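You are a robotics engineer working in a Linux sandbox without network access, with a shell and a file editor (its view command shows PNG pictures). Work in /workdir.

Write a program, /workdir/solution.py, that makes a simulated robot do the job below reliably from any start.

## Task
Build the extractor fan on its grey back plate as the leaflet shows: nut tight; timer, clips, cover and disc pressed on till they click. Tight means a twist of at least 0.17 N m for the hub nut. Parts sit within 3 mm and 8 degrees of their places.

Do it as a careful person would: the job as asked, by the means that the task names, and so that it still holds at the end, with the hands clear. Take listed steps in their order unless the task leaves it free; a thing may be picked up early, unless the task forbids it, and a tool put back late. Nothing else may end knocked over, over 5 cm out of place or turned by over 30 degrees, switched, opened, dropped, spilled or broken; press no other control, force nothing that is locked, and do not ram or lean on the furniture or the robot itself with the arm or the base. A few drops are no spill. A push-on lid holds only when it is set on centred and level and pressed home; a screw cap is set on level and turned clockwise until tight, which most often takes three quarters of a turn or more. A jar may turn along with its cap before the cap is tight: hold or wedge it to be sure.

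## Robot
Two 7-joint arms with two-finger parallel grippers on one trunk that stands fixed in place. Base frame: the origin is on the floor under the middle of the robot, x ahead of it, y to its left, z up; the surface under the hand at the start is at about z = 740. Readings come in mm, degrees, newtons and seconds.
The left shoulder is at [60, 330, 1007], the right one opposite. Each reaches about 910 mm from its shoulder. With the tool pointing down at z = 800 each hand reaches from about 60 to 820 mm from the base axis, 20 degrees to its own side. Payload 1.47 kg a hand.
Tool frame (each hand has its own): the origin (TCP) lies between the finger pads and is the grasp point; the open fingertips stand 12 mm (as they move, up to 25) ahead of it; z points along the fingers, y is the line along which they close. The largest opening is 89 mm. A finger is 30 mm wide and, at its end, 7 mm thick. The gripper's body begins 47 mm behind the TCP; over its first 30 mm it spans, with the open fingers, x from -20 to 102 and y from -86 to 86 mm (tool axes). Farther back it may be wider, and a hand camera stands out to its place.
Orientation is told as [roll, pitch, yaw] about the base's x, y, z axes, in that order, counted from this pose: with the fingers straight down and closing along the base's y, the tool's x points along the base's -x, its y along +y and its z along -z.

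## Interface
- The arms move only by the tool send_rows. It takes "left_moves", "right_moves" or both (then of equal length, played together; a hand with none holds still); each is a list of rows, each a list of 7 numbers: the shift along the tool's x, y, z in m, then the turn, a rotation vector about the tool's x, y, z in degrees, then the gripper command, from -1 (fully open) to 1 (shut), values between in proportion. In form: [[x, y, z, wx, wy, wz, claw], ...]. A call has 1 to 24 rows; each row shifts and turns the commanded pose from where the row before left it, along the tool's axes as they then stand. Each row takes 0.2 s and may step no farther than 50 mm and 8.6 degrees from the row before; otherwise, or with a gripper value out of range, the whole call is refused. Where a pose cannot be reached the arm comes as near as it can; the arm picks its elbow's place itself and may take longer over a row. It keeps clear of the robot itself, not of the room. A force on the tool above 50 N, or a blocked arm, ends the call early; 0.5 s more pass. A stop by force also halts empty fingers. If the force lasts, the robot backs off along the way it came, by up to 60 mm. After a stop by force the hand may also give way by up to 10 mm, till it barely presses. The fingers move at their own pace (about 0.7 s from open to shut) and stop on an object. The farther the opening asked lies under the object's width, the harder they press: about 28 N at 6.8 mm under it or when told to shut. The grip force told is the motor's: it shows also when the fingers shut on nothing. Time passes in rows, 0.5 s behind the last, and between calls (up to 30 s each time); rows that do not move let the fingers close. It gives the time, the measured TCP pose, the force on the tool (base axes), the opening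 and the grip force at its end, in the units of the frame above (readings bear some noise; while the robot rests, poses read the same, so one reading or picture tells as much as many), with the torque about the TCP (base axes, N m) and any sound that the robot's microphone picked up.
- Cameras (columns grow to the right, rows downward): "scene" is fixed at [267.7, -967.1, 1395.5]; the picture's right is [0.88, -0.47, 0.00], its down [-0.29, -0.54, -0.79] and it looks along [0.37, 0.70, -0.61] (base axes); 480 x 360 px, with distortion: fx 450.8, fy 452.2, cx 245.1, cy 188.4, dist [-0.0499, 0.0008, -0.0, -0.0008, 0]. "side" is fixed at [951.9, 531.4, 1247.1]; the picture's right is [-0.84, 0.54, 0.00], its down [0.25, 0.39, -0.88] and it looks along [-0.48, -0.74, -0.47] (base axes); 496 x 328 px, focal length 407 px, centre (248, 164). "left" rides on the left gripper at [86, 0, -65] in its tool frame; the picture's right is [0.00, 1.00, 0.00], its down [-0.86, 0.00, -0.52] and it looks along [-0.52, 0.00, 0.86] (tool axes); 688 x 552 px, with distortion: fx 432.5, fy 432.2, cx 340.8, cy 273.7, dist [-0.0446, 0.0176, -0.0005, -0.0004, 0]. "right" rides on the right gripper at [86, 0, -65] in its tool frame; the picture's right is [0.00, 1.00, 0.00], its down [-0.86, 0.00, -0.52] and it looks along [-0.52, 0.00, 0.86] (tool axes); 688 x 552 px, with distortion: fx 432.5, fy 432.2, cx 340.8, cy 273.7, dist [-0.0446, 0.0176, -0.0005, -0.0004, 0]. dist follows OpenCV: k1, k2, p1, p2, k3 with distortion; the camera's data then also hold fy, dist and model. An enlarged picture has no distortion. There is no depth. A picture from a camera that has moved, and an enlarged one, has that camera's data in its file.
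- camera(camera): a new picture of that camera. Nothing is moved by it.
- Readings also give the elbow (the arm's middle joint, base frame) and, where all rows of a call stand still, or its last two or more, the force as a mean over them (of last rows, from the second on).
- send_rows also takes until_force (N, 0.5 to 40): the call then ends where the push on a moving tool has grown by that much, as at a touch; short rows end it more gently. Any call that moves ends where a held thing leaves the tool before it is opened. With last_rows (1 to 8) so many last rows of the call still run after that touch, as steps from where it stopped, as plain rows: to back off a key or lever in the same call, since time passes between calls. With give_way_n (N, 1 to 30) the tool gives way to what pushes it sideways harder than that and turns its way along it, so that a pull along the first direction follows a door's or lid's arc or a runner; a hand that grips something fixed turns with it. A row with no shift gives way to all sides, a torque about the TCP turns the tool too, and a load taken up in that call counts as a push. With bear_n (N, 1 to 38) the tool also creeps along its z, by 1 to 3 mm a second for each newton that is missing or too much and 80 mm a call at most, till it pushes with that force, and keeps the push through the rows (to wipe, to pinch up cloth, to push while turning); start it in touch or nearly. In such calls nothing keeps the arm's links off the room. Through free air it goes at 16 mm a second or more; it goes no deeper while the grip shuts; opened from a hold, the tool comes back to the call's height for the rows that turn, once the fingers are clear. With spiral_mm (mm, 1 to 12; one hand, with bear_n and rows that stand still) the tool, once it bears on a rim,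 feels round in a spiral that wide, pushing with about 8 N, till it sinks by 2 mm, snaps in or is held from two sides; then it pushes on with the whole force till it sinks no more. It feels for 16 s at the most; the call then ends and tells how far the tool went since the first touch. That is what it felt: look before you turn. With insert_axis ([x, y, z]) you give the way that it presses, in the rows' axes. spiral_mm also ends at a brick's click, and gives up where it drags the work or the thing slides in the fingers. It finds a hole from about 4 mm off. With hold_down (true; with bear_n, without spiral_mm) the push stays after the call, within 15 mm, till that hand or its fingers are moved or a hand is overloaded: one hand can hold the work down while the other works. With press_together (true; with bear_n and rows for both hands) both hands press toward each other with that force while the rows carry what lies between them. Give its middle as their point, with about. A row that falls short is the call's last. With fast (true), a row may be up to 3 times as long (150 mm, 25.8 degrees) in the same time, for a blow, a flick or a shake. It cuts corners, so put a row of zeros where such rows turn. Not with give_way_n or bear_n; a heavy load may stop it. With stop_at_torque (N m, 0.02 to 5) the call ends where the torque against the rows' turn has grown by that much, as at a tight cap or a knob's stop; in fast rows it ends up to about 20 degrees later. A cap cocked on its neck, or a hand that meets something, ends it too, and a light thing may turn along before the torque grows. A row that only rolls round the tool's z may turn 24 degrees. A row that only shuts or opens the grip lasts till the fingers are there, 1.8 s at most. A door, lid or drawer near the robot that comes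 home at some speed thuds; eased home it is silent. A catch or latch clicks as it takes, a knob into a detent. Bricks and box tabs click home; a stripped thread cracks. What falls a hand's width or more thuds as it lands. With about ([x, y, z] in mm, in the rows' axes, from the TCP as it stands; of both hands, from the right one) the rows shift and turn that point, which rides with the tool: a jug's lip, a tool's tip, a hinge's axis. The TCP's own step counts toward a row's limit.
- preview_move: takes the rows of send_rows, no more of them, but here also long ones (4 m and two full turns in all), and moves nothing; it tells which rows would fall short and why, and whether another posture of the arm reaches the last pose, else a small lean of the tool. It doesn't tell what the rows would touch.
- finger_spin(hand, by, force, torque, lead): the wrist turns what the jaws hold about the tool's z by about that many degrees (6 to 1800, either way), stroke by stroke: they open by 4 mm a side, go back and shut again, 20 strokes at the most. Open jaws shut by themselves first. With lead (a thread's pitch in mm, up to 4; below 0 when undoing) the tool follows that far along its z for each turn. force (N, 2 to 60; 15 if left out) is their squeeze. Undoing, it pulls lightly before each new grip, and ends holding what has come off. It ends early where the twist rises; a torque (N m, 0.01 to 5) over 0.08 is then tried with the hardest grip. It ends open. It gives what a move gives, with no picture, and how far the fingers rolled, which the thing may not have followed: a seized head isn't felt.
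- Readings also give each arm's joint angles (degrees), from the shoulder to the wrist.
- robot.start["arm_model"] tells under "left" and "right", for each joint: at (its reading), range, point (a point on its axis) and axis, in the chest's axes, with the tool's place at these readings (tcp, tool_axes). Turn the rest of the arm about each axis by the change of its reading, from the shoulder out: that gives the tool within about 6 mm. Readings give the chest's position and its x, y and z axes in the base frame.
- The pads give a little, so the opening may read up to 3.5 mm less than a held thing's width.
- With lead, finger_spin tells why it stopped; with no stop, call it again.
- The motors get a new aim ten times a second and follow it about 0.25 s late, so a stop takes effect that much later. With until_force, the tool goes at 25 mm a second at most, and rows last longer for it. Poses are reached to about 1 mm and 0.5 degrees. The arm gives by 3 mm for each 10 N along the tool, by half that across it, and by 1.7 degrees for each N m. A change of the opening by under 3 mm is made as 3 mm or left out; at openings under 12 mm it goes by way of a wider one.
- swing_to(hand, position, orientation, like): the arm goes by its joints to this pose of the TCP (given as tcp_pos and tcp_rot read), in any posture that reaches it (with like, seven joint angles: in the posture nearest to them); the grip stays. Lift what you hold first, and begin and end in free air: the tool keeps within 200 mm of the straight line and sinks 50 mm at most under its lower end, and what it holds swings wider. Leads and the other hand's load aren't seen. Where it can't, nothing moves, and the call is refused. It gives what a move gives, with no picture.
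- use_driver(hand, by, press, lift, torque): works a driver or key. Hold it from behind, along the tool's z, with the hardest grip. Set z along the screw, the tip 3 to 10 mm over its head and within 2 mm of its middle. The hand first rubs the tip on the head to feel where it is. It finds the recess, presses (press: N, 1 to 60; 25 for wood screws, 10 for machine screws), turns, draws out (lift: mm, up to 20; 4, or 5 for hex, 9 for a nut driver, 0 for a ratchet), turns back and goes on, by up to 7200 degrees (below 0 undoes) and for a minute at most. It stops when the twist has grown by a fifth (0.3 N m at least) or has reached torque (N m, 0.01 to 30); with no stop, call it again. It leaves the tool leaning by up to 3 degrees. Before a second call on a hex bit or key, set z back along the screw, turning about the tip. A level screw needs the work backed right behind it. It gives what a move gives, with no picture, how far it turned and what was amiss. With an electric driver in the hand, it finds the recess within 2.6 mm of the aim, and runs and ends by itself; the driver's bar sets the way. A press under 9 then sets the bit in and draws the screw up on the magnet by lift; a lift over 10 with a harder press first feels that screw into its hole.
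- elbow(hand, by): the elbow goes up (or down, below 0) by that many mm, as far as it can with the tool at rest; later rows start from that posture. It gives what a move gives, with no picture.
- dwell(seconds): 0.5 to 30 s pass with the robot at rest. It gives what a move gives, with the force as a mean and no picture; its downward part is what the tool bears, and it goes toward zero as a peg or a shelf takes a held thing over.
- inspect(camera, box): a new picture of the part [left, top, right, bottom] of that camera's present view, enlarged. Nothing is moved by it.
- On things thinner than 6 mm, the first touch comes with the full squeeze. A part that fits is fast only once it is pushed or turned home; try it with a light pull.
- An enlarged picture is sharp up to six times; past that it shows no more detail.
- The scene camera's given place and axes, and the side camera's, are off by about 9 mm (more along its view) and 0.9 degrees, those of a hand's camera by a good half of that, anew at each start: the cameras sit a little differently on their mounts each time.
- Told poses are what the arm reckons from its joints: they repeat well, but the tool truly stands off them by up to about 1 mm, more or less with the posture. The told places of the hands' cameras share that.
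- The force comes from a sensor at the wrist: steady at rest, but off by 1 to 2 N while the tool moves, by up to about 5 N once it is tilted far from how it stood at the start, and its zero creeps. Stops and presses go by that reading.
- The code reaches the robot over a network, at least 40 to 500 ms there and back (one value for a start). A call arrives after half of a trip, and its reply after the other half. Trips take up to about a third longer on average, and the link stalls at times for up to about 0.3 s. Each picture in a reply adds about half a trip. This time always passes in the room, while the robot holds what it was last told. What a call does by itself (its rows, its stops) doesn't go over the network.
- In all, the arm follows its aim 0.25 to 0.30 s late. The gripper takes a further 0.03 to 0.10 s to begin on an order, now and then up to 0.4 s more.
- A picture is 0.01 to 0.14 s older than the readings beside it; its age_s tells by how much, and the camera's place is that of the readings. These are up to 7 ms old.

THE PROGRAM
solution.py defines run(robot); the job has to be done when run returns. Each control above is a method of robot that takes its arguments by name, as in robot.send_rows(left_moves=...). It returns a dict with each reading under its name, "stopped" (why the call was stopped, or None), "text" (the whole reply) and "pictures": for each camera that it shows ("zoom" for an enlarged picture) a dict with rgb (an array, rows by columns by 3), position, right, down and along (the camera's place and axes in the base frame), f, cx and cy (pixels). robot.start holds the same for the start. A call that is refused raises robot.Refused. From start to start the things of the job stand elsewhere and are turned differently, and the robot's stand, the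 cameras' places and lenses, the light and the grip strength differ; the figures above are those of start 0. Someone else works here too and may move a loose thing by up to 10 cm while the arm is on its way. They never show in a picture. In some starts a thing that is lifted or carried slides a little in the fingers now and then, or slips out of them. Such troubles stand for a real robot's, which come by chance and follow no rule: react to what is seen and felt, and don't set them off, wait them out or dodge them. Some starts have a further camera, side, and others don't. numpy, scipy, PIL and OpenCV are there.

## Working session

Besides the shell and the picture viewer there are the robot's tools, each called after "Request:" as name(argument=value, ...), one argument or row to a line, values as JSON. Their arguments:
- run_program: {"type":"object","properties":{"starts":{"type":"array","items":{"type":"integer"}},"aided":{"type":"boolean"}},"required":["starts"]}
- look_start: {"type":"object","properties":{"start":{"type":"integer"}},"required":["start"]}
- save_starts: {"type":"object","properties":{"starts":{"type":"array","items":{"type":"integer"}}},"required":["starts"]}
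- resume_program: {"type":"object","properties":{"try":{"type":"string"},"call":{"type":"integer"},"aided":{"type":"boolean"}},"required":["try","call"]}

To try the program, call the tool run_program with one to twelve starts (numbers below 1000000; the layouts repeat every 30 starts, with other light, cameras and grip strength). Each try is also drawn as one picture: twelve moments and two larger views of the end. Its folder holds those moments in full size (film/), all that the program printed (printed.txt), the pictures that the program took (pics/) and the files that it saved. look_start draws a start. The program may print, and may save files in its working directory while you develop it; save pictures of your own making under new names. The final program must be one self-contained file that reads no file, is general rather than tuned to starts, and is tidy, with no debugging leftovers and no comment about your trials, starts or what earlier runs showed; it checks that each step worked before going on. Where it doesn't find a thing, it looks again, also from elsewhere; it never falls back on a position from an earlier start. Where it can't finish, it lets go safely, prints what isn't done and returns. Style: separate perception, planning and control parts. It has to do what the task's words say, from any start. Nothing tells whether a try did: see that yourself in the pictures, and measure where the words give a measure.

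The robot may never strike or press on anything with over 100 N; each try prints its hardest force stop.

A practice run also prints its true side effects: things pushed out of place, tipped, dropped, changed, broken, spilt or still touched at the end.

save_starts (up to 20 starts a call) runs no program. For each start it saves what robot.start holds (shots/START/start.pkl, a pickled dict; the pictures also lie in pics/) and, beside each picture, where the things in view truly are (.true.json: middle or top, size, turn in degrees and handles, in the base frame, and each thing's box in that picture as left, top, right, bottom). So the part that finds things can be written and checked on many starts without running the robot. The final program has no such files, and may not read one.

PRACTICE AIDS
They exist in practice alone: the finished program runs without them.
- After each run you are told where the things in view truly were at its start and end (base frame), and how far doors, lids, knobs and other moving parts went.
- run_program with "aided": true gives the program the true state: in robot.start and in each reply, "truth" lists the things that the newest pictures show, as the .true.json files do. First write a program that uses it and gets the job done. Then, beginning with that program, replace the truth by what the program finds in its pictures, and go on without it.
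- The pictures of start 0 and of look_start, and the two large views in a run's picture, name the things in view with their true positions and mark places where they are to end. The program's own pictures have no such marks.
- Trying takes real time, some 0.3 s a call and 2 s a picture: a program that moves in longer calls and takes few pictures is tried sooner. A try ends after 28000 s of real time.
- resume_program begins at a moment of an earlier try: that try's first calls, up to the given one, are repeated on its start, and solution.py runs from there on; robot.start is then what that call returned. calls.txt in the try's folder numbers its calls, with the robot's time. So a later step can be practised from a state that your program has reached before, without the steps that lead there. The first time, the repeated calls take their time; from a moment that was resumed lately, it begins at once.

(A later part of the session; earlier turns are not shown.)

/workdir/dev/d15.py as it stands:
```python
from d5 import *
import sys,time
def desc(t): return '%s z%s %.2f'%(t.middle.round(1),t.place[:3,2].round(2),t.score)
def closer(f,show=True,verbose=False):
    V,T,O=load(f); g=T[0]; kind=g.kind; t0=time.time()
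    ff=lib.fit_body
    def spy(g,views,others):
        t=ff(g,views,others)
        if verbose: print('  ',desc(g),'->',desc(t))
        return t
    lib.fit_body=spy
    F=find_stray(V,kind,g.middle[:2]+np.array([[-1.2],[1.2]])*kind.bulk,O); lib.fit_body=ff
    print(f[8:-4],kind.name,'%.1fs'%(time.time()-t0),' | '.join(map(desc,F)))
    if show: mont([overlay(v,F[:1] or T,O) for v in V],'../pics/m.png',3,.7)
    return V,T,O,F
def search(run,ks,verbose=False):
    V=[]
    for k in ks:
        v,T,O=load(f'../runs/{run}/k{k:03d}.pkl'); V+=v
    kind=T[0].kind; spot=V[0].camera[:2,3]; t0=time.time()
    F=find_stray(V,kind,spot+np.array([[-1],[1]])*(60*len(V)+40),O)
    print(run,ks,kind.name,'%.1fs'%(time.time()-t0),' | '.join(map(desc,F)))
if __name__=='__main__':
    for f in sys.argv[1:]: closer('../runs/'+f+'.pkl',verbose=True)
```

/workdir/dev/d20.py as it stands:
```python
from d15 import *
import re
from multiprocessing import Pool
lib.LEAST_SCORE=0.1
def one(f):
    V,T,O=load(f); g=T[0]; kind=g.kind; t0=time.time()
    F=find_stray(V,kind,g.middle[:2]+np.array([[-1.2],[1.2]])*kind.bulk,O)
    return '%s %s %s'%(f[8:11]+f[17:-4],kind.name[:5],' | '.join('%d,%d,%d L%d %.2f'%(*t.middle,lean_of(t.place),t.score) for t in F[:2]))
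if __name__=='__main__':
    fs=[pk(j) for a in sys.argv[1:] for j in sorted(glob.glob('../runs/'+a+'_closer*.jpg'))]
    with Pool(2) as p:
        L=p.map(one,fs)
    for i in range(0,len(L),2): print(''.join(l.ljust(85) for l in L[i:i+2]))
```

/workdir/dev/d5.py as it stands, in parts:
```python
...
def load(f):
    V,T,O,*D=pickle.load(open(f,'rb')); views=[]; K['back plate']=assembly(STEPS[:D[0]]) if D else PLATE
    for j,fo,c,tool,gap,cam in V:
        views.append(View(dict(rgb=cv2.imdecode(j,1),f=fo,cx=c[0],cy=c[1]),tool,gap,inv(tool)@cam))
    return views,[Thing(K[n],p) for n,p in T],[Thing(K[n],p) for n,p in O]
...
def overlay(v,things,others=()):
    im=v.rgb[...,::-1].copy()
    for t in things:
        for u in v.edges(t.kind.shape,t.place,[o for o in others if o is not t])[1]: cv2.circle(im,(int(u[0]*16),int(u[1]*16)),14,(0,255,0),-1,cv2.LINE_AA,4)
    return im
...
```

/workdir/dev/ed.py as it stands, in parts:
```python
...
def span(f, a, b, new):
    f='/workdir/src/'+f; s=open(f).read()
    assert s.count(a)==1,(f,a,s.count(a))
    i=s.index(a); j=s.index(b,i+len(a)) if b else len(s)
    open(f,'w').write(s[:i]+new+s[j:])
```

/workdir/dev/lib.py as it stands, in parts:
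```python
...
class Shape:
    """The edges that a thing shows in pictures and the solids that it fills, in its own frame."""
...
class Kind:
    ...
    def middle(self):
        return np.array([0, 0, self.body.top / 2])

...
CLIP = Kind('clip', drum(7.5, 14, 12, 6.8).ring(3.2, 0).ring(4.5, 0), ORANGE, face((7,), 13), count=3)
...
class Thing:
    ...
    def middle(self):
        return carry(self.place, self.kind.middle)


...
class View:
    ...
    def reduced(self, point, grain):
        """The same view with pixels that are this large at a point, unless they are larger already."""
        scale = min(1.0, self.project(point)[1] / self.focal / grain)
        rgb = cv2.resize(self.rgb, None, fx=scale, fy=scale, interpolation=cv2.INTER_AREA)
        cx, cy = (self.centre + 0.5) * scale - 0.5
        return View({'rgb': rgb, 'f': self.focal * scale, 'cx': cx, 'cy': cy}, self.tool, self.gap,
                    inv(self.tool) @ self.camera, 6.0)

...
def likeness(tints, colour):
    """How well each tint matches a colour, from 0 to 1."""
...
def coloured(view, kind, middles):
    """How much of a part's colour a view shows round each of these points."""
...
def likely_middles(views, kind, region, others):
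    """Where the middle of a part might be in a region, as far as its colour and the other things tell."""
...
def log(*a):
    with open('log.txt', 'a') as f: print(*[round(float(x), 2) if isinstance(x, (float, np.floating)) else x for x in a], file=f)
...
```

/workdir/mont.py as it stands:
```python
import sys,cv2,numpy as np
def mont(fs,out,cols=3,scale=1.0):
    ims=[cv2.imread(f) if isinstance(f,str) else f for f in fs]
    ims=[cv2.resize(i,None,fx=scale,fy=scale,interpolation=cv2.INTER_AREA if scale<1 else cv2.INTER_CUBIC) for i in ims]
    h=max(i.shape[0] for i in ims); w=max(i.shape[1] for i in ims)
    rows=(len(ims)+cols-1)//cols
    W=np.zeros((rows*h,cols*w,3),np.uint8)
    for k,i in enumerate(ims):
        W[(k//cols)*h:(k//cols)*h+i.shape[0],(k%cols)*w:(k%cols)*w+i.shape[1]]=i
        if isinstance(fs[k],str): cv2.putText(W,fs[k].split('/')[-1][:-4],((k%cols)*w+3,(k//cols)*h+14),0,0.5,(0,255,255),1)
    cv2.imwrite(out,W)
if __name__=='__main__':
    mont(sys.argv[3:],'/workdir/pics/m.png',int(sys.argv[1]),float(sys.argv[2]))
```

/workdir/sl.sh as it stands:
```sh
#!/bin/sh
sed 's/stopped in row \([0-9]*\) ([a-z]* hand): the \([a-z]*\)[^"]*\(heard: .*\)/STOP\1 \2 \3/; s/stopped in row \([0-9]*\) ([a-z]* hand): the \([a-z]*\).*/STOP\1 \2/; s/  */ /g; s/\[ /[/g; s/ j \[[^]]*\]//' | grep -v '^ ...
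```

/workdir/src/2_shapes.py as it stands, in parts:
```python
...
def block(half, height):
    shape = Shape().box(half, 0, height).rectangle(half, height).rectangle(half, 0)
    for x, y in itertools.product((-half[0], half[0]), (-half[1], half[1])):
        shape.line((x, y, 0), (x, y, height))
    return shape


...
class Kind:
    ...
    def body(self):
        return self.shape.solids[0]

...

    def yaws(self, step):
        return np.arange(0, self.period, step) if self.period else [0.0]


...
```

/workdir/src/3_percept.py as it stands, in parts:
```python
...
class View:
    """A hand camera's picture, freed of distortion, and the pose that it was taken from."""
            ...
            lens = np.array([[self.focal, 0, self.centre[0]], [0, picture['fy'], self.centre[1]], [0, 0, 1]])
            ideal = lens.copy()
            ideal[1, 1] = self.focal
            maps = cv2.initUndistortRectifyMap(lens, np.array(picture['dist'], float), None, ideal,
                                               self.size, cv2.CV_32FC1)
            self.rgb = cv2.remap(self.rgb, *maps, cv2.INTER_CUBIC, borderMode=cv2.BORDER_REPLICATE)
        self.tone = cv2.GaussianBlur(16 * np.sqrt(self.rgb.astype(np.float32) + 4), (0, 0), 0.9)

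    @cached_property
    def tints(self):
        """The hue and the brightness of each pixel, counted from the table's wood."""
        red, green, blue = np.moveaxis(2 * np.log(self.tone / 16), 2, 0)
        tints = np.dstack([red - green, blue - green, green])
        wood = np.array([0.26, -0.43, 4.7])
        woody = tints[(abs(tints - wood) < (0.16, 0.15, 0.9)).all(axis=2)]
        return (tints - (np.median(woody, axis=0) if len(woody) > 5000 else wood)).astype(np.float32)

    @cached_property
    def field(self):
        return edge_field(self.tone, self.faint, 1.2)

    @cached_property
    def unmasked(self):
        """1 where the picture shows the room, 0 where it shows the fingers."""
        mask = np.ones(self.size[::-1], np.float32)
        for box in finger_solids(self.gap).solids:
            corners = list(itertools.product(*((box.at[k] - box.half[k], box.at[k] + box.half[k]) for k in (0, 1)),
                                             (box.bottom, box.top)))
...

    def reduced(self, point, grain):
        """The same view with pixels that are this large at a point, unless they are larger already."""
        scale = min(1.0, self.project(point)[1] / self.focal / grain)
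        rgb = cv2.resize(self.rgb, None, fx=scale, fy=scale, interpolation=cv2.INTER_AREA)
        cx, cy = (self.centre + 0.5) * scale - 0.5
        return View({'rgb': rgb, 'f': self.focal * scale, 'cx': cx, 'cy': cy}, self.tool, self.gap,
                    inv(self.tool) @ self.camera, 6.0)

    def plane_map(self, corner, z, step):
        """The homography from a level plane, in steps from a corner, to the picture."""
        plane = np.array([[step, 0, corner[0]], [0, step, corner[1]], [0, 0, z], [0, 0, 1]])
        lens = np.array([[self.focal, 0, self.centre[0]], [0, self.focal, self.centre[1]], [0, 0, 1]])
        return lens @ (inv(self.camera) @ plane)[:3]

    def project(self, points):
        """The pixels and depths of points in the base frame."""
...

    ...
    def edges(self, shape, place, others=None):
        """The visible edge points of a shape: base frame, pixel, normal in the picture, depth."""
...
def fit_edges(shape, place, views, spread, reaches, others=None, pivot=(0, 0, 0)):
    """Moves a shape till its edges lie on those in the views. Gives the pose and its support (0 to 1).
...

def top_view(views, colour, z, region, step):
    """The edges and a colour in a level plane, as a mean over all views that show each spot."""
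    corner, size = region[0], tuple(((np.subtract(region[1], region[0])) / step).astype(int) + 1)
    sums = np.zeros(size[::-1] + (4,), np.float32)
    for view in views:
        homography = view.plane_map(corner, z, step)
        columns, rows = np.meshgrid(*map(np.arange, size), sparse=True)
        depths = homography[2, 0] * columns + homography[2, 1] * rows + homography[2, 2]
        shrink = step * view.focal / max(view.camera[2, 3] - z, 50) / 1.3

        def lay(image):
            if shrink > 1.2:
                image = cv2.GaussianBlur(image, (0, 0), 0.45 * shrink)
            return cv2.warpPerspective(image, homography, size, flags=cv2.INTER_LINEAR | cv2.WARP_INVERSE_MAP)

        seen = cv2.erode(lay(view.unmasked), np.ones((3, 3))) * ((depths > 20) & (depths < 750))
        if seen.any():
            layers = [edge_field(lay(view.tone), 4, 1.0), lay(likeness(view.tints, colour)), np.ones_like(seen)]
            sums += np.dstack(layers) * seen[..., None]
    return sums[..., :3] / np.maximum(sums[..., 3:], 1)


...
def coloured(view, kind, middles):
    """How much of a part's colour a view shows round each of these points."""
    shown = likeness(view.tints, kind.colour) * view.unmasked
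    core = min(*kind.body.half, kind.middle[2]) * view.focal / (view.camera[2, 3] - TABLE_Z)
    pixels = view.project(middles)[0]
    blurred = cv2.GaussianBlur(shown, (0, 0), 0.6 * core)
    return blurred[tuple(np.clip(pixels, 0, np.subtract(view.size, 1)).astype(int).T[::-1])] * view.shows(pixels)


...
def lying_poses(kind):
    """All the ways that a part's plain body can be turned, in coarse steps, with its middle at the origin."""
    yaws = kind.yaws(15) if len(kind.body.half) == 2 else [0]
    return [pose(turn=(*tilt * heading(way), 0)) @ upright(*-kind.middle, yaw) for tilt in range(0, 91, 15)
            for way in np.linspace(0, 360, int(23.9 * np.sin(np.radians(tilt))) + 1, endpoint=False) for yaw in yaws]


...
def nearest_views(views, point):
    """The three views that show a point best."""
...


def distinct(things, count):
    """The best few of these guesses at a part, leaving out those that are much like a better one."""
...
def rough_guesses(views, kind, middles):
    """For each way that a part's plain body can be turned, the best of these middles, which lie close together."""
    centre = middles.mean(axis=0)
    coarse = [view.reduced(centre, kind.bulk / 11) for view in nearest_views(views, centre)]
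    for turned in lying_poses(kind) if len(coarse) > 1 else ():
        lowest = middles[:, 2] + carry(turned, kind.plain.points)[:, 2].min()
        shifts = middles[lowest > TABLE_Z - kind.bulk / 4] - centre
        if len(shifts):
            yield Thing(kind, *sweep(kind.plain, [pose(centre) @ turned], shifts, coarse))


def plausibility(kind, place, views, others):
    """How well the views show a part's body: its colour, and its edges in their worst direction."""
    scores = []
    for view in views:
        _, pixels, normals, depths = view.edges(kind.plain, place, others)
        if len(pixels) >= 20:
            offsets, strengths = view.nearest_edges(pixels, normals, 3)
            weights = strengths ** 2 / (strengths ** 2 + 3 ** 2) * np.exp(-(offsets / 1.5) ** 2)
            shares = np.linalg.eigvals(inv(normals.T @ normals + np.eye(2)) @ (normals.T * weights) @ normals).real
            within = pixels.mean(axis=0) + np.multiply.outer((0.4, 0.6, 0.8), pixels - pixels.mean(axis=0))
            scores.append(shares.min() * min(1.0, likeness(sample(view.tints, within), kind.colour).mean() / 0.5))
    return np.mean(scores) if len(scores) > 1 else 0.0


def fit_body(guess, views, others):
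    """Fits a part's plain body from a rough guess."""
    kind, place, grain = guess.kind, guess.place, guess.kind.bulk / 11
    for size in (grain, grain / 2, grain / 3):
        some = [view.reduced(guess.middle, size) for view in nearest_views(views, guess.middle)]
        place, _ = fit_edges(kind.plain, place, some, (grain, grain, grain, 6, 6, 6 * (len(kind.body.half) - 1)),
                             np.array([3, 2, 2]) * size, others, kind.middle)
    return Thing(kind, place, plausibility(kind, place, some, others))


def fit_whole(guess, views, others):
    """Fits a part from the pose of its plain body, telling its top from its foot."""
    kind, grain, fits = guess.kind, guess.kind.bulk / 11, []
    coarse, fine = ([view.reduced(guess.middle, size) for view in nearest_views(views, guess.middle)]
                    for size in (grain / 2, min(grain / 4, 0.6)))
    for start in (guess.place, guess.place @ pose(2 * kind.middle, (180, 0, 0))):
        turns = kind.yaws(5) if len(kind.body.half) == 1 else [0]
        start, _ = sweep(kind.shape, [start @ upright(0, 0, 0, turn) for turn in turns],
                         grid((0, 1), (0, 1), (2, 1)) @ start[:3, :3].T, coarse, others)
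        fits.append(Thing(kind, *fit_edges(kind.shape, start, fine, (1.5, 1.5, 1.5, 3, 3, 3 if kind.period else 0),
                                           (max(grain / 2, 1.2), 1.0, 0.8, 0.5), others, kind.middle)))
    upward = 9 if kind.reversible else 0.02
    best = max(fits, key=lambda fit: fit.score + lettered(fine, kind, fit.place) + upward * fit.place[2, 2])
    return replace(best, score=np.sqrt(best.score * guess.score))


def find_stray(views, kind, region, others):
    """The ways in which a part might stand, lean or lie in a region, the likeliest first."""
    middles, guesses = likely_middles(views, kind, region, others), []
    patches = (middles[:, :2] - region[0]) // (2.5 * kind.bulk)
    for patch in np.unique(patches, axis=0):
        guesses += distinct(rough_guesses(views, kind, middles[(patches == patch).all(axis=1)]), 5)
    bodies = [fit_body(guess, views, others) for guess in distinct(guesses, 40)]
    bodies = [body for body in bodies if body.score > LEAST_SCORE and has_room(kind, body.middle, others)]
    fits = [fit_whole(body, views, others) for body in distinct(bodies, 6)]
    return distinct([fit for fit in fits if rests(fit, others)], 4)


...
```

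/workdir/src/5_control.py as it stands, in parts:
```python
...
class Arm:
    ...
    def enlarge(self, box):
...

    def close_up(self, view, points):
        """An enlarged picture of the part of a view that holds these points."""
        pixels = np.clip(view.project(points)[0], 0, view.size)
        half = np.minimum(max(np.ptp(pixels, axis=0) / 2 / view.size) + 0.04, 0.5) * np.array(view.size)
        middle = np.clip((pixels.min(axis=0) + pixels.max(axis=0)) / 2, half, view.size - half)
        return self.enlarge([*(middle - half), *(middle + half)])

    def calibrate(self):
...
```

Request:
run_program(
  starts=[7,2],
)

```text
start 7: the program ran to its end; ended at 1039 s after 492 calls; force stops 0; side effects: none; picture: runs/041_start7/film.png
truly, at the start (base frame, mm): fan back plate middle [557.0, -284.0, 755.0], turned 172.0 degrees; motor mount middle [268.0, 248.0, 745.0], turned -137.0 degrees; motor mount middle [468.0, -149.0, 745.0], turned 152.0 degrees; motor mount middle [424.0, 60.0, 745.0], turned -46.0 degrees; fan motor middle [357.0, -241.0, 773.0], turned -176.0 degrees; impeller middle [451.0, -47.0, 753.0], turned 74.0 degrees; draught shutter middle [263.0, -175.0, 750.0], turned 173.0 degrees; capacitor middle [358.0, -123.0, 760.0], turned -159.0 degrees; push clip middle [265.0, -241.0, 747.0], turned 35.0 degrees; push clip middle [460.0, 175.0, 747.0], turned -47.0 degrees; push clip middle [384.0, 233.0, 747.0], turned -73.0 degrees; hub nut middle [299.0, -92.0, 746.0], turned -177.0 degrees; timer module middle [448.0, 239.0, 752.0], turned -10.0 degrees; grille cover middle [444.0, -557.0, 791.0], turned -65.0 degrees; trim disc middle [353.0, -365.0, 749.0], turned -166.0 degrees
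truly, at the end (base frame, mm): fan back plate middle [556.0, -282.0, 755.0], turned 173.0 degrees; motor mount middle [516.0, -277.0, 749.0], turned 40.0 degrees; motor mount middle [571.0, -319.0, 749.0], turned -89.0 degrees; fan motor middle [546.0, -280.0, 788.0], turned 173.0 degrees; impeller middle [451.0, -47.0, 753.0], turned 74.0 degrees; draught shutter middle [618.0, -290.0, 754.0], turned 173.0 degrees; capacitor middle [482.0, -323.0, 764.0], turned 165.0 degrees; push clip middle [516.0, -277.0, 766.0], turned -22.0 degrees; push clip middle [572.0, -319.0, 766.0], turned -101.0 degrees; push clip middle [610.0, -142.0, 747.0], turned 23.0 degrees; hub nut middle [299.0, -92.0, 746.0], turned -177.0 degrees; timer module middle [492.0, -228.0, 756.0], turned -7.0 degrees; grille cover middle [444.0, -557.0, 791.0], turned -65.0 degrees; trim disc middle [353.0, -365.0, 749.0], turned -166.0 degrees
Stopped: the clip is nowhere to be seen.
Not done: clip, impeller, nut, cover, disc

start 2: the program ran to its end; ended at 872 s after 455 calls; force stops 0; side effects: none; picture: runs/041_start2/film.png
truly, at the start (base frame, mm): fan back plate middle [467.0, -213.0, 755.0], turned 4.0 degrees; motor mount middle [585.0, 137.0, 745.0], turned -56.0 degrees; motor mount middle [499.0, 226.0, 745.0], turned 22.0 degrees; motor mount middle [521.0, -76.0, 745.0], turned 98.0 degrees; fan motor middle [583.0, 21.0, 773.0], turned 148.0 degrees; impeller middle [485.0, 316.0, 753.0], turned 165.0 degrees; draught shutter middle [298.0, 217.0, 750.0], turned 35.0 degrees; capacitor middle [481.0, -60.0, 760.0], turned 122.0 degrees; push clip middle [421.0, 55.0, 747.0], turned -82.0 degrees; push clip middle [557.0, -70.0, 747.0],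 turned -123.0 degrees; push clip middle [321.0, 153.0, 747.0], turned -100.0 degrees; hub nut middle [393.0, 123.0, 746.0], turned -19.0 degrees; timer module middle [645.0, 183.0, 752.0], turned -168.0 degrees; grille cover middle [609.0, -530.0, 791.0], turned 102.0 degrees; trim disc middle [408.0, -429.0, 749.0], turned 99.0 degrees; leaflet middle [783.0, -41.0, 873.0], turned -92.0 degrees
truly, at the end (base frame, mm): fan back plate middle [469.0, -212.0, 755.0], turned 4.0 degrees; motor mount middle [446.0, -179.0, 749.0], turned -71.0 degrees; motor mount middle [451.0, -248.0, 749.0], turned -139.0 degrees; motor mount middle [509.0, -209.0, 749.0], turned 41.0 degrees; fan motor middle [465.0, -181.0, 781.0], turned 145.0 degrees; impeller middle [485.0, 316.0, 753.0], turned 165.0 degrees; draught shutter middle [407.0, -215.0, 754.0], turned 5.0 degrees; capacitor middle [534.0, -157.0, 764.0], turned 110.0 degrees; push clip middle [421.0, 55.0, 747.0], turned -82.0 degrees; push clip middle [557.0, -70.0, 747.0], turned -123.0 degrees; push clip middle [321.0, 153.0, 747.0], turned -100.0 degrees; hub nut middle [393.0, 123.0, 746.0], turned -19.0 degrees; timer module middle [542.0, -252.0, 756.0], turned -176.0 degrees; grille cover middle [609.0, -530.0, 791.0], turned 102.0 degrees; trim disc middle [408.0, -429.0, 749.0], turned 99.0 degrees
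Stopped: the motor is nowhere to be seen.
Not done: motor, clip, clip, clip, impeller, nut, cover, disc
```

```bash
cd /workdir; ./rec.sh 041 | cut -c1-900
```

```text
## /workdir/runs/041_start2 Stopped: the motor is nowhere to be seen. Not done: motor, clip, clip, clip, impeller, nut, cover, disc 
 |capac@52 |timer@107 |shutt@180 |mount@207 |mount@231 |mount@261
  DROP !!slip!! g[(516,-8,740,0.4),(509,-5,748,0.75)] C[(519,-9,747,L89,0.71),(516,-9,740,L23,0.32)]k30 R(right c2.7 w16 s12 lean32 pitch57) g[(511,-20,740,0.79),(511,-20,741,0.87)] C[(510,-21,741,L1,0.58)]k32 |mount@398 C[(450,-246,765,L25,0.75),(455,-249,763,L32,0.3)]k38 !!the mount is not on its seat!! g[(451,-246,764,0.73),(450,-247,764,0.56)] C[(450,-246,766,L25,0.75),(455,-248,762,L29,0.39)]k40 R(right c1.1 w16 s12 lean10 pitch3) g[(450,-360,739,0.85),(450,-359,738,0.89)] C[(450,-360,740,L1,0.85)]k42 |mount@534 |motor@561
  DROP !!slip!! g[(479,-183,748,0.55),(410,-223,774,0.48)] C[(472,-185,773,L155,0.41),(475,-188,770,L170,0.4)]k50 g[(409,-207,772,0.42),(408,-214,778,0.39)] C[(405,-211,777,L146,0.43),(401,-212,779,L166,0.32)]k52 g[(479,-184,749,0.51),(663,-221,770,0.38)] C[]k54 g[(408,-215,776,0.47),(407,-211,775,0.43)] g[(476,-188,771,0.46),(224,300,773,0.4)] C[]k57 C[(632,-476,859,L127,0.35),(626,-476,832,L17,0.24)]k58 C[]k59 end@872
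## /workdir/runs/041_start7 Stopped: the clip is nowhere to be seen. Not done: clip, impeller, nut, cover, disc 
 |capac@68 |timer@128 |shutt@183 |mount@214 |mount@248 |mount@282
  DROP !!slip!! g[(319,183,740,0.85),(319,183,740,0.86)] C[(320,182,740,L1,0.77)]k29 |mount@350 |motor@391
  DROP !!slip!! g[(422,-226,739,0.6),(612,-296,771,0.48)] C[(422,-226,740,L0,0.61)]k37 |motor@454 |clip@492
  DROP !!slip!! g[(360,-255,740,0.61),(362,-254,740,0.58)] C[(359,-255,740,L0,0.65)]k45 |clip@537 |clip@588
  DROP !!slip!! g[(572,-319,760,0.74)] C[(572,-319,759,L1,0.61)]k53 R(right c1.7 w15 s12 lean0 pitch0) g[(591,-419,740,0.72),(591,-420,741,0.74)] C[(590,-420,740,L1,0.62)]k55 |clip@695 |clip@745
  DROP !!slip!! g[(635,-131,740,0.69),(635,-131,741,0.74)] C[(635,-132,755,L180,0.73)]k63 R(right c10.3 w15 s12 lean111 pitch57) g[(609,-141,740,0.53),(607,-137,742,0.62)] C[(609,-141,743,L5,0.34)]k65 g[(609,-141,740,0.49),(608,-141,742,0.59)] g[(608,-142,740,0.4),(610,-140,741,0.55)] C[]k68 g[(608,-142,740,0.39),(602,-144,751,0.6)] C[(570,-318,771,L1,0.3)]k70 g[(609,-141,740,0.44),(602,-144,751,0.6)] end@1039
```

```bash
cd /workdir; python3 mont.py 2 0.42 runs/041_start2/k038_closer*.jpg runs/041_start2/k050_closer*.jpg runs/041_start2/k052_closer*.jpg runs/041_start7/k053_closer*.jpg runs/041_start7/k063_closer*.jpg runs/041_start7/k065_closer*.jpg; awk '/^=====/{n++} n==7' runs/041_start2/log.txt | grep -vE '^(keep|state|refit|guide|guess|closer)' | sed -n 8,26p | ./sl.sh 150
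```

```text
at grasp [0.68 0.22 -0.04 -0.1 -0.1 -0.22]
 . 414.1 r [511.5 -21.2 767.9] [-0.1 0.4 -134. ] F [-0.3 0.2 0.5] T 0.02 g 14.9 4.2
 . 415.3 r [511.3 -21.3 792.7] [-0.1 0.4 -134. ] F [-0.4 0.4 0.4] T 0.01 g 14.9 4.6
 . 418.8 r [450.3 -248.4 814.4] [-0.2 0.3 153.7] F [-0.4 0.2 0.2] T 0.02 g 14.9 5.1
 . 419.8 r [450.5 -248. 814.5] [-0.1 0.3 153.8] F [-0.7 0.3 0.1] T 0.01 g 14.9 5.0
held mount [-0.67 0.16 2.55 0.72 -4.14 0.03] 0.64
 . 421.7 r [451.9 -247.9 804. ] [0.5 4.5 154.3] F [-0.6 0.2 -0.1] T 0.01 g 14.9 4.3
over seat [-0.19 0.39 29.19 0.06 0.11 0.13]
 . 423.3 r [452.4 -248.4 797. ] [0.5 4.5 154.3] F [-0.4 -0.1 0.7] T 0.02 g 14.3 3.9 STOP5 force
down [0.44 0.7 22.19 0.06 0.11 0.13]
 . 424.9 r [451.9 -247.8 789.9] [0.5 4.5 154.3] F [-0.9 -0.2 0.2] T 0.01 g 14.9 5.0 STOP5 force
down [-0.29 0.42 15.09 0.06 0.11 0.13]
 . 426.9 r [453.4 -248. 775.1] [0.3 4.7 154.2] F [-0.7 0.1 5.6] T 0.03 g 14.3 4.8
down [0.39 1.93 0.29 0.34 0.11 0.04]
 . 429.0 r [453.4 -248. 775. ] [0.3 4.7 154.2] F [-0.6 0. 0.3] T 0.03 g 24.0 0.0
 . 430.4 r [452.2 -247.8 826.9] [0.8 4.8 154.2] F [-0.6 0.2 0.6] T 0.01 g 24.0 0.0
 . 431.4 r [452.3 -248. 826.4] [0.8 4.7 154.2] F [-0.4 0.5 0.2] T 0.01 g 24.0 0.0
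seated [0.3 0.59 0.01 0. 0. 0. ] 0.2
 . 435.6 r [411.6 -372.6 979.9] [-0.2 30.8 172.7] F [-0.7 0. 0.3] T 0.01 g 88.8 0.1
```

View /workdir/pics/m.png

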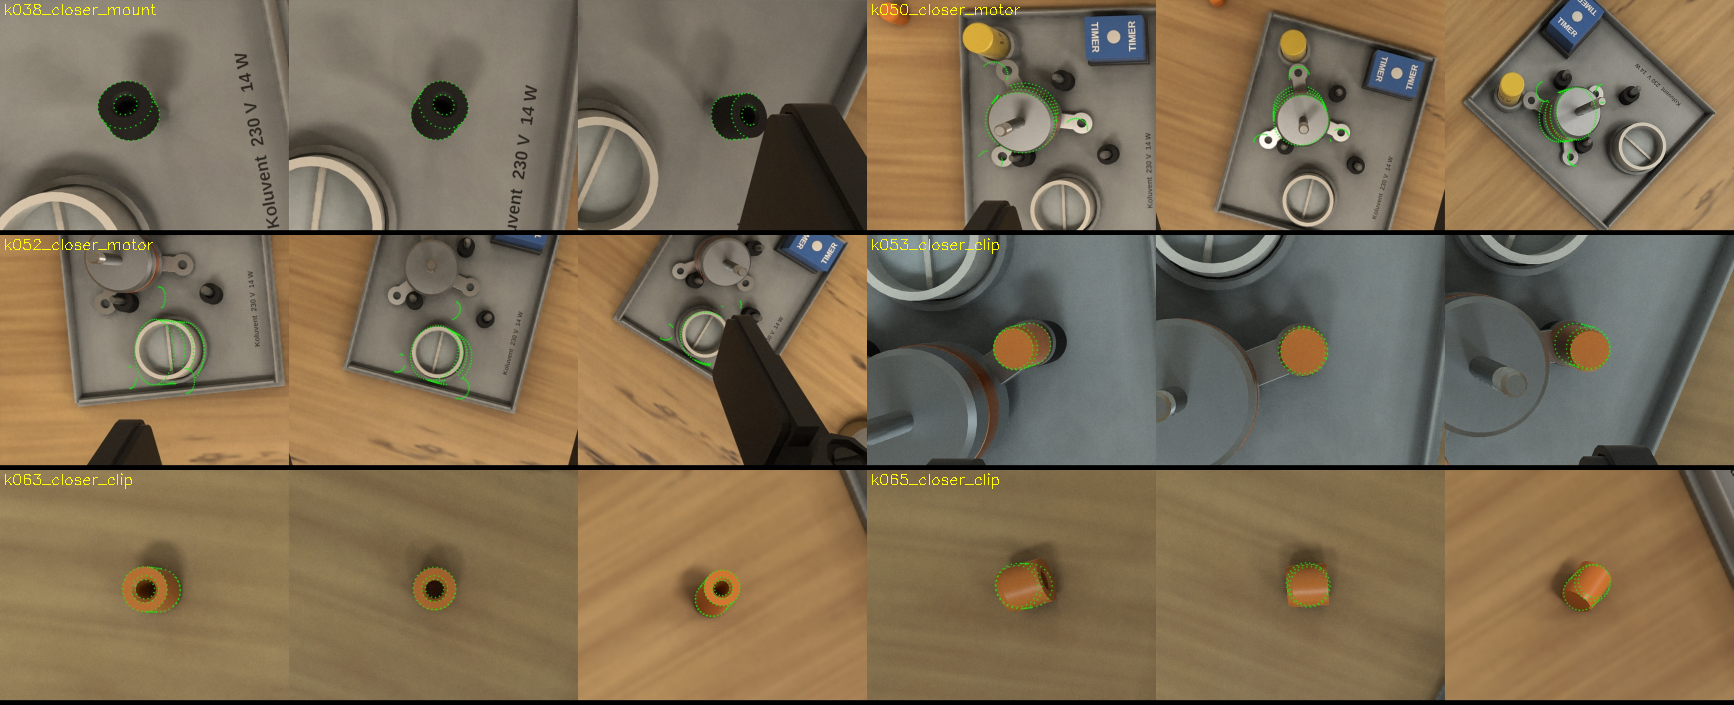

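```bash
cd /workdir/dev; python3 d15.py 041_start7/k065 041_start2/k050; cp ../pics/m.png ../pics/a.png; python3 - <<'P'
from d15 import *
V,T,O=load('../runs/041_start7/k065.pkl'); k=CLIP; m=np.array([609.5,-142,747.5])
print([ [round(float(coloured(v,k,m[None]+d)[0]),2) for v in V] for d in ((0,0,0),(0,0,3),(0,0,6))])
M=likely_middles(V,k,T[0].middle[:2]+np.array([[-1.2],[1.2]])*k.bulk,O); print(M.min(0),M.max(0),len(M))
ims=[cv2.resize(v.rgb[170:380,240:450,::-1],None,fx=1.6,fy=1.6) for v in V]+[cv2.resize(np.dstack([255*likeness(v.tints,k.colour)]*3)[170:380,240:450].astype(np.uint8),None,fx=1.6,fy=1.6) for v in V]
mont(ims,'../pics/m.png',6,.8)
P
```

```text
   [ 609.4 -141.6  748.8] z[0. 0. 1.] 0.42 -> [ 609.4 -141.4  749.1] z[-0.03 -0.06  1.  ] 0.38
   [ 613.2 -139.6  748.8] z[-0.63 -0.32  0.71] 0.38 -> [ 614.2 -139.   749.5] z[-0.65 -0.35  0.67] 0.26
   [ 607.5 -143.5  748.8] z[0.43 0.25 0.87] 0.32 -> [ 607.4 -142.3  750.2] z[0.27 0.09 0.96] 0.24
   [ 611.3 -143.5  748.8] z[-0.43  0.25  0.87] 0.31 -> [ 610.4 -143.7  748.9] z[-0.24  0.26  0.93] 0.27
   [ 609.4 -141.6  748.8] z[0.87 0.5  0.  ] 0.31 -> [ 609.8 -141.   750.1] z[0.86 0.48 0.13] 0.25
041_start7/k065 clip 1.3s [ 609.4 -141.6  749.4] z[-0.03 -0.08  1.  ] 0.34
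   [ 477.6 -182.9  766.8] z[-0.2  -0.16  0.97] 0.39 -> [ 477.6 -182.7  763.9] z[-0.35 -0.23  0.91] 0.49
   [ 472.1 -188.4  766.8] z[0.11 0.23 0.97] 0.36 -> [ 470.9 -187.7  767.7] z[0.18 0.03 0.98] 0.41
   [ 472.1 -182.9  766.8] z[ 0.25 -0.43  0.87] 0.34 -> [ 474.8 -182.6  756.3] z[ 0.05 -0.36  0.93] 0.44
   [ 477.6 -188.4  766.8] z[-0.43  0.25  0.87] 0.32 -> [ 478.3 -188.2  761.8] z[-0.39  0.05  0.92] 0.48
   [ 466.7 -188.4  766.8] z[ 0.5  -0.    0.87] 0.31 -> [ 468.3 -189.7  772.2] z[0.36 0.04 0.93] 0.35
041_start2/k050 motor 4.4s [ 477.6 -182.9  761.7] z[ 0.36  0.22 -0.91] 0.41 | [ 471.2 -187.7  767.8] z[0.18 0.01 0.98] 0.32
[[0.89, 0.86, 0.84], [0.9, 0.86, 0.88], [0.9, 0.86, 0.89]]
[ 599.79 -151.17  745.  ] [ 619.   -131.96  748.84] 172
```

View /workdir/pics/m.png

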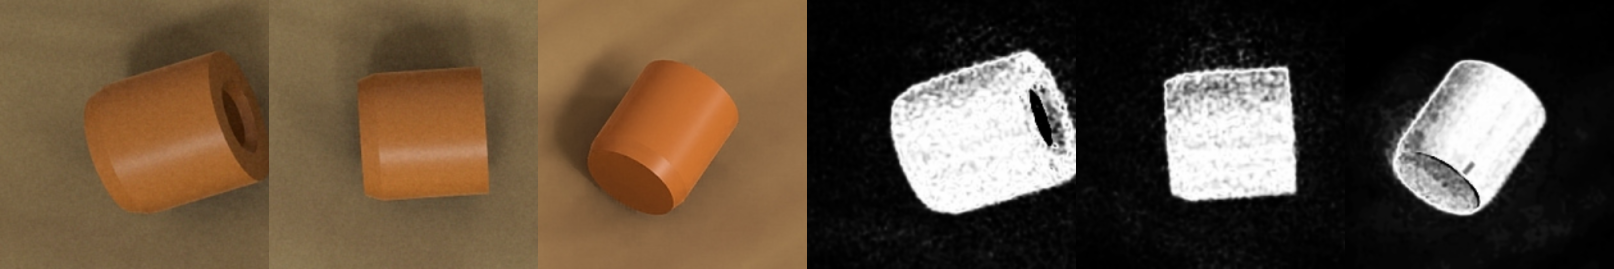

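```bash
cd /workdir; python3 - <<'P'
import sys; sys.path.insert(0,'dev'); from ed import *
span('2_shapes.py','    @cached_property\n    def plain','    def yaws','''    @cached_property
    def plain(self):
        """The shape without its small features; for a round body, without all that isn't round."""
        if len(self.body.half) == 2:
            return block(self.body.half, self.body.top)
        shape, whole = Shape(), self.shape
        ringed = abs((whole.points * whole.tangents).sum(axis=1)) < 1e-6
        shape.points, shape.tangents = whole.points[ringed], whole.tangents[ringed]
        shape.solids, shape.walls = [solid for solid in whole.solids if not any(solid.at)], whole.walls
        return shape

''')
sub('3_percept.py',("for tilt in range(0, 91, 15)","for tilt in range(0, 181, 15)"),
 ("middles[(patches == patch).all(axis=1)]), 5)","middles[(patches == patch).all(axis=1)]), 10)"),
 ("distinct(guesses, 40)","distinct(guesses, 60)"))
P
./build.sh; cd dev; cat > closers.txt <<'P'
037*/k* 038_start7/k00[468] 038_start2/k00[468] 040_start7/k0[12]* 040_start7/k03[35] 040_start2/k0[0-4]* 040_start2/k05[25] 041*/k0[0-6]*
P
set -f; time python3 d20.py $(cat closers.txt)
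```

```text
0377/k005 capac 431,-248,751 L88 0.71 | 433,-249,761 L122 0.35                       0377/k007 capac 431,-248,751 L93 0.70 | 431,-248,763 L46 0.40                        
0387/k004 capac 437,-299,751 L88 0.69 | 437,-300,756 L124 0.45                       0387/k006 capac 361,-156,750 L88 0.73 | 358,-151,764 L154 0.44                       
0387/k008 capac 527,-141,759 L178 0.60 | 526,-144,757 L71 0.24                       0382/k004 capac 531,-138,771 L146 0.66 | 531,-136,778 L69 0.42                       
0382/k006 capac 469,-46,751 L88 0.71 | 468,-47,765 L132 0.34                         0382/k008 capac 450,-60,759 L1 0.59 | 449,-63,757 L70 0.24                           
0407/k011 capac 389,-139,759 L1 0.65 | 389,-139,762 L131 0.26                        0407/k019 timer 500,-164,753 L0 0.77 | 500,-162,768 L133 0.46                        
0407/k027 shutt 717,-307,762 L77 0.17                                                0407/k028 shutt 714,-223,767 L67 0.19                                                
0407/k029 shutt 715,-132,763 L81 0.13                                                0407/k033 shutt 509,-268,766 L96 0.49 | 508,-264,769 L140 0.32                       
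0407/k035 shutt 588,-137,750 L177 0.68 | 589,-137,764 L55 0.27                       0402/k004 capac 526,-154,771 L25 0.70 | 523,-145,769 L19 0.28                        
0402/k006 capac 449,-58,759 L1 0.57 | 449,-58,761 L127 0.23                          0402/k007 capac 449,-58,760 L1 0.61 | 455,-55,761 L144 0.33                          
0402/k016 timer 482,-81,753 L0 0.78 | 481,-80,764 L93 0.48                           0402/k024 shutt 365,-67,750 L0 0.74 | 366,-67,754 L27 0.40                           
0402/k032 mount 498,-160,750 L0 0.61 | 499,-160,750 L71 0.33                         0402/k034 mount 489,-79,746 L0 0.64 | 488,-77,750 L28 0.29                           
0402/k042 mount 557,-279,755 L85 0.30 | 560,-267,766 L75 0.28                        0402/k043 mount 514,-20,746 L0 0.61 | 514,-20,747 L70 0.29                           
0402/k052 mount 505,-210,761 L0 0.42 | 502,-211,758 L88 0.30                         0402/k055 mount 550,-280,771 L88 0.32 | 556,-280,755 L68 0.28                        
0412/k030 mount 514,-7,747 L89 0.68 | 516,-6,747 L88 0.31                            0412/k032 mount 510,-21,746 L0 0.58 | 510,-21,747 L67 0.30                           
0412/k038 mount 452,-247,770 L25 0.71 | 453,-247,766 L30 0.36                        0412/k040 mount 453,-247,771 L25 0.71 | 453,-247,767 L35 0.35                        
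0412/k042 mount 450,-360,745 L0 0.83 | 447,-360,749 L89 0.35                         0412/k050 motor 476,-185,762 L10 0.56 | 471,-186,788 L160 0.32                       
0412/k052 motor 405,-217,781 L174 0.39 | 402,-213,767 L125 0.32                      0412/k054 motor                                                                      
0412/k057 motor 216,268,777 L57 0.12                                                 0412/k058 motor 596,-483,846 L109 0.35 | 606,-483,838 L25 0.29                       
0412/k059 motor 645,-467,849 L161 0.27 | 662,-497,838 L14 0.21                       0417/k029 mount 320,182,746 L1 0.78 | 318,180,747 L28 0.32                           
0417/k037 motor 422,-226,753 L0 0.59 | 424,-225,773 L169 0.32                        0417/k045 clip 359,-255,746 L0 0.66 | 360,-256,748 L92 0.33                          
0417/k053 clip 572,-319,765 L0 0.57 | 572,-318,765 L92 0.37                          0417/k055 clip 590,-420,746 L0 0.63 | 591,-421,748 L90 0.31                          
0417/k063 clip 635,-132,749 L179 0.67 | 635,-133,748 L94 0.29                        0417/k065 clip 610,-142,748 L90 0.44 | 610,-140,745 L91 0.44                         
0417/k068 clip 570,-318,779 L2 0.29 | 569,-316,778 L29 0.27                          
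real	1m49.068s
user	3m24.580s
sys	0m0.372s
```

```bash
cd /workdir/dev; python3 - <<'P'
from d15 import *
V,T,O,F=closer('../runs/041_start7/k065.pkl',show=False,verbose=True)
ims=[cv2.resize(overlay(v,F[:1],[])[170:380,240:450],None,fx=1.6,fy=1.6) for v in V]+[cv2.resize(overlay(v,F[1:2],[])[170:380,240:450],None,fx=1.6,fy=1.6) for v in V]
C=[v.reduced(F[0].middle,CLIP.bulk/11) for v in V]
for c in C:
    f=c.field; h=np.dstack([(np.arctan2(f[...,1],f[...,0])/np.pi*90+90),255+0*f[...,0],255*norm(f,axis=2)]).astype(np.uint8)
    ims.append(cv2.resize(cv2.cvtColor(h,cv2.COLOR_HSV2BGR),(336,270),interpolation=0))
mont(ims,'../pics/m.png',6,.8)
P
```

```text
   [ 609.4 -141.6  748.8] z[0. 0. 1.] 0.41 -> [ 609.4 -141.6  749.4] z[-0.07 -0.1   0.99] 0.35
   [ 613.2 -139.6  748.8] z[-0.63 -0.32  0.71] 0.39 -> [ 612.4 -140.3  749.6] z[-0.36 -0.24  0.9 ] 0.24
   [ 609.4 -141.6  748.8] z[-0.87 -0.5  -0.  ] 0.34 -> [ 610.6 -140.8  746.1] z[-0.92 -0.4  -0.03] 0.40
   [ 605.6 -143.5  748.8] z[0.43 0.25 0.87] 0.32 -> [ 607.4 -142.4  749.8] z[0.28 0.07 0.96] 0.25
   [ 611.3 -143.5  748.8] z[-0.43  0.25  0.87] 0.32 -> [ 610.  -143.3  750. ] z[-0.23  0.27  0.94] 0.28
   [ 609.4 -141.6  748.8] z[ 0.5  -0.87  0.  ] 0.31 -> [ 609.3 -140.7  747.9] z[ 0.39 -0.92  0.02] 0.36
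   [ 609.4 -145.4  748.8] z[0.   0.5  0.87] 0.30 -> [ 610.1 -143.4  750.2] z[-0.21  0.26  0.94] 0.27
   [ 609.4 -139.6  748.8] z[ 0.   -0.5   0.87] 0.29 -> [ 608.5 -139.9  748.6] z[ 0.1  -0.29  0.95] 0.28
   [ 607.5 -139.6  748.8] z[ 0.43 -0.25  0.87] 0.26 -> [ 608.6 -139.9  748.4] z[ 0.13 -0.27  0.95] 0.28
   [ 611.3 -139.6  748.8] z[0.84 0.19 0.5 ] 0.25 -> [ 610.  -140.9  749.3] z[0.9  0.18 0.4 ] 0.24
041_start7/k065 clip 3.1s [ 610.  -142.6  748.7] z[-0.4   0.92 -0.01] 0.44 | [ 610.6 -140.8  745.8] z[-0.92 -0.4  -0.02] 0.44 | [ 609.4 -141.6  749.3] z[-0.06 -0.11  0.99] 0.34
```

View /workdir/pics/m.png

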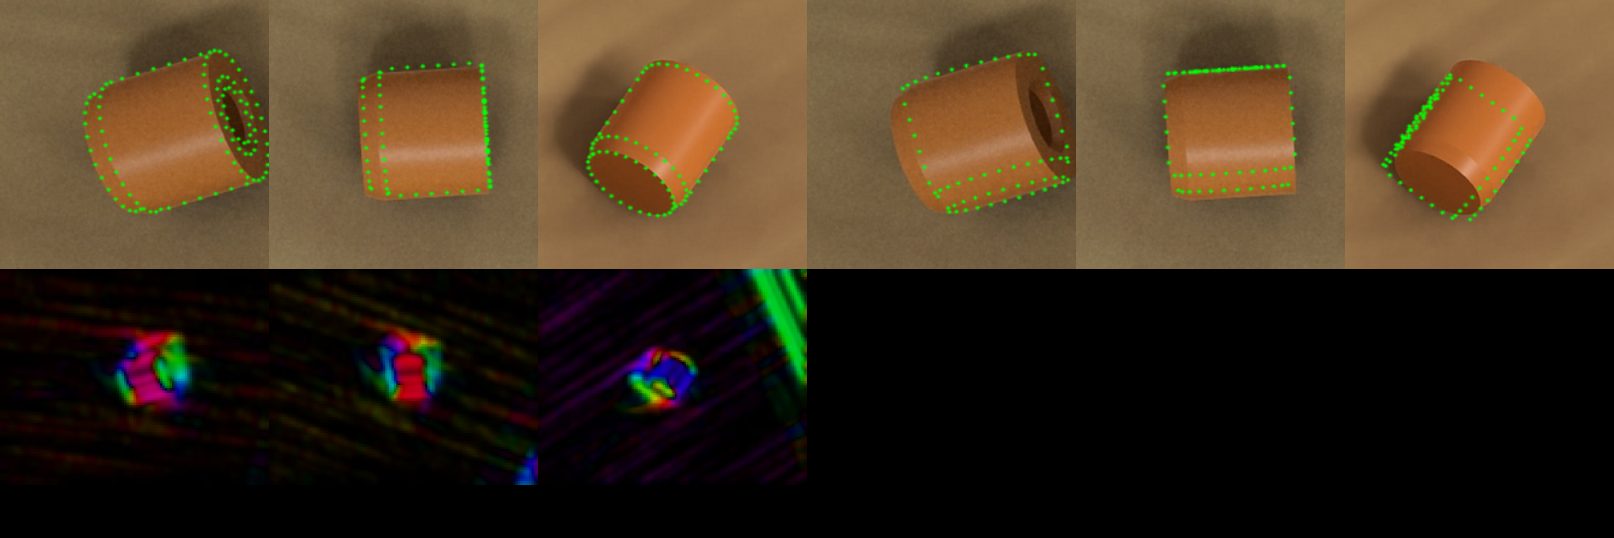

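```bash
cd /workdir; python3 - <<'P'
import sys; sys.path.insert(0,'dev'); from ed import *
span('3_percept.py','    @cached_property\n    def tints','    @cached_property\n    def field','''    @cached_property
    def hues(self):
        """The hue and the brightness of each pixel."""
        red, green, blue = np.moveaxis(2 * np.log(self.tone[..., :3] / 16), 2, 0)
        return np.dstack([red - green, blue - green, green])

    @cached_property
    def wood(self):
        usual = np.array([0.26, -0.43, 4.7])
        woody = self.hues[(abs(self.hues - usual) < (0.16, 0.15, 0.9)).all(axis=2)]
        return np.median(woody, axis=0) if len(woody) > 5000 else usual

    @cached_property
    def tints(self):
        """The hues, counted from that of the table's wood."""
        return (self.hues - self.wood).astype(np.float32)

''')
span('3_percept.py','    def reduced','    def plane_map','''    def reduced(self, point, grain, colour):
        """The same view with pixels at least this large at a point, and with a colour's outline brought out."""
        scale = min(1.0, self.project(point)[1] / self.focal / grain)
        rgb, stain = (cv2.resize(image, None, fx=scale, fy=scale, interpolation=cv2.INTER_AREA)
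                      for image in (self.rgb, colour_map(self, colour)))
        cx, cy = (self.centre + 0.5) * scale - 0.5
        view = View({'rgb': rgb, 'f': self.focal * scale, 'cx': cx, 'cy': cy}, self.tool, self.gap,
                    inv(self.tool) @ self.camera, 6.0)
        view.wood, view.tone = self.wood, np.dstack([view.tone, 50 * cv2.GaussianBlur(stain, (0, 0), 0.9)])
        return view

''')
sub('3_percept.py',
 ("def top_view(","""@lru_cache(maxsize=24)
def colour_map(view, colour):
    return likeness(view.tints, colour)


def top_view("""),
 ("lay(likeness(view.tints, colour))","lay(colour_map(view, colour))"),
 ("shown = likeness(view.tints, kind.colour) * view.unmasked","shown = colour_map(view, kind.colour) * view.unmasked"),
 ("view.reduced(centre, kind.bulk / 11)","view.reduced(centre, kind.bulk / 11, kind.colour)"),
 ("some = [view.reduced(guess.middle, size) for","some = [view.reduced(guess.middle, size, kind.colour) for"),
 ("([view.reduced(guess.middle, size) for view in nearest_views(views, guess.middle)]\n                    for size","([view.reduced(guess.middle, size, kind.colour) for view in nearest_views(views, guess.middle)]\n                    for size"),
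 ("""        _, pixels, normals, depths = view.edges(kind.plain, place, others)
""","""        shifted, _ = fit_edges(kind.plain, place, [view], (0.5, 0.5, 0.5, 0, 0, 0), (1.2, 0.8), others)
        _, pixels, normals, _ = view.edges(kind.plain, shifted, others)
"""),
 ("""    return replace(best, score=np.sqrt(best.score * guess.score))
""","""    return replace(best, score=(plausibility(kind, best.place, fine, others) + best.score) / 2)
"""))
sub('5_control.py',("        return self.enlarge([*(middle - half), *(middle + half)])\n","        enlarged = self.enlarge([*(middle - half), *(middle + half)])\n        enlarged.wood = view.wood\n        return enlarged\n"))
P
./build.sh; cd dev; set -f; time python3 d20.py $(cat closers.txt)
```

```text
0377/k005 capac 432,-248,751 L89 0.67 | 431,-249,761 L129 0.30                       0377/k007 capac 431,-248,750 L88 0.67 | 431,-248,755 L118 0.44                       
0387/k004 capac 437,-299,751 L88 0.67 | 437,-298,755 L60 0.40                        0387/k006 capac 361,-156,749 L88 0.71 | 358,-151,764 L154 0.43                       
0387/k008 capac 527,-140,759 L178 0.59 | 526,-144,757 L70 0.20                       0382/k004 capac 531,-139,771 L146 0.64 | 531,-136,778 L69 0.37                       
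0382/k006 capac 469,-46,751 L88 0.68 | 465,-49,764 L158 0.39                         0382/k008 capac 450,-60,759 L1 0.59 | 450,-63,758 L67 0.18                           
0407/k011 capac 389,-139,759 L1 0.62 | 400,-138,762 L147 0.25                        0407/k019 timer 500,-164,753 L0 0.81 | 500,-162,768 L134 0.43                        
0407/k027 shutt 714,-265,762 L81 0.19 | 717,-307,762 L77 0.18                        0407/k028 shutt 713,-224,767 L68 0.18                                                
0407/k029 shutt 713,-180,767 L62 0.17 | 715,-132,763 L80 0.13                        0407/k033 shutt 509,-267,765 L88 0.65 | 508,-264,769 L140 0.33                       
0407/k035 shutt 588,-137,750 L177 0.66 | 588,-138,758 L130 0.31                      0402/k004 capac 526,-154,771 L25 0.70 | 523,-145,769 L19 0.26                        
0402/k006 capac 449,-58,760 L1 0.56 | 449,-58,761 L128 0.21                          0402/k007 capac 448,-59,760 L1 0.60 | 455,-55,760 L144 0.30                          
0402/k016 timer 482,-81,752 L0 0.80 | 482,-82,767 L138 0.47                          0402/k024 shutt 365,-67,750 L0 0.77 | 366,-67,754 L26 0.39                           
0402/k032 mount 498,-160,750 L0 0.70 | 499,-160,750 L72 0.34                         0402/k034 mount 489,-79,745 L0 0.72 | 490,-79,748 L26 0.38                           
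0402/k042 mount 557,-279,755 L85 0.46 | 560,-267,775 L76 0.26                        0402/k043 mount 514,-20,746 L0 0.77 | 514,-20,747 L71 0.32                           
0402/k052 mount 505,-210,761 L0 0.41 | 502,-211,759 L89 0.32                         0402/k055 mount 550,-280,763 L89 0.40 | 558,-266,756 L75 0.33                        
0412/k030 mount 514,-7,747 L89 0.73 | 514,-7,746 L20 0.33                            0412/k032 mount 510,-21,746 L0 0.69 | 511,-22,749 L53 0.33                           
0412/k038 mount 452,-247,770 L25 0.71 | 453,-247,766 L30 0.40                        0412/k040 mount 453,-247,771 L24 0.70 | 453,-247,766 L36 0.39                        
0412/k042 mount 450,-360,745 L0 0.82 | 447,-360,749 L89 0.41                         0412/k050 motor 476,-185,762 L10 0.66 | 477,-182,778 L138 0.32                       
0412/k052 motor 406,-216,776 L173 0.40 | 405,-211,781 L158 0.37                      0412/k054 motor                                                                      
0412/k057 motor 216,268,776 L57 0.12                                                 0412/k058 motor 596,-483,846 L109 0.33 | 609,-482,842 L38 0.26                       
0412/k059 motor 662,-497,839 L15 0.19                                                0417/k029 mount 320,182,746 L1 0.84 | 320,182,746 L69 0.31                           
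0417/k037 motor 422,-226,753 L0 0.60 | 425,-227,771 L175 0.31                        0417/k045 clip 359,-255,746 L0 0.74 | 359,-254,746 L93 0.35                          
0417/k053 clip 572,-319,765 L0 0.67 | 573,-319,763 L91 0.36                          0417/k055 clip 590,-420,746 L1 0.74 | 591,-420,749 L91 0.37                          
0417/k063 clip 635,-131,749 L178 0.64 | 635,-134,751 L34 0.33                        0417/k065 clip 610,-142,748 L90 0.54 | 610,-140,745 L91 0.47                         
0417/k068 clip 570,-318,779 L1 0.31 | 569,-316,778 L29 0.29                          
real	2m9.834s
user	4m7.071s
sys	0m0.844s
```

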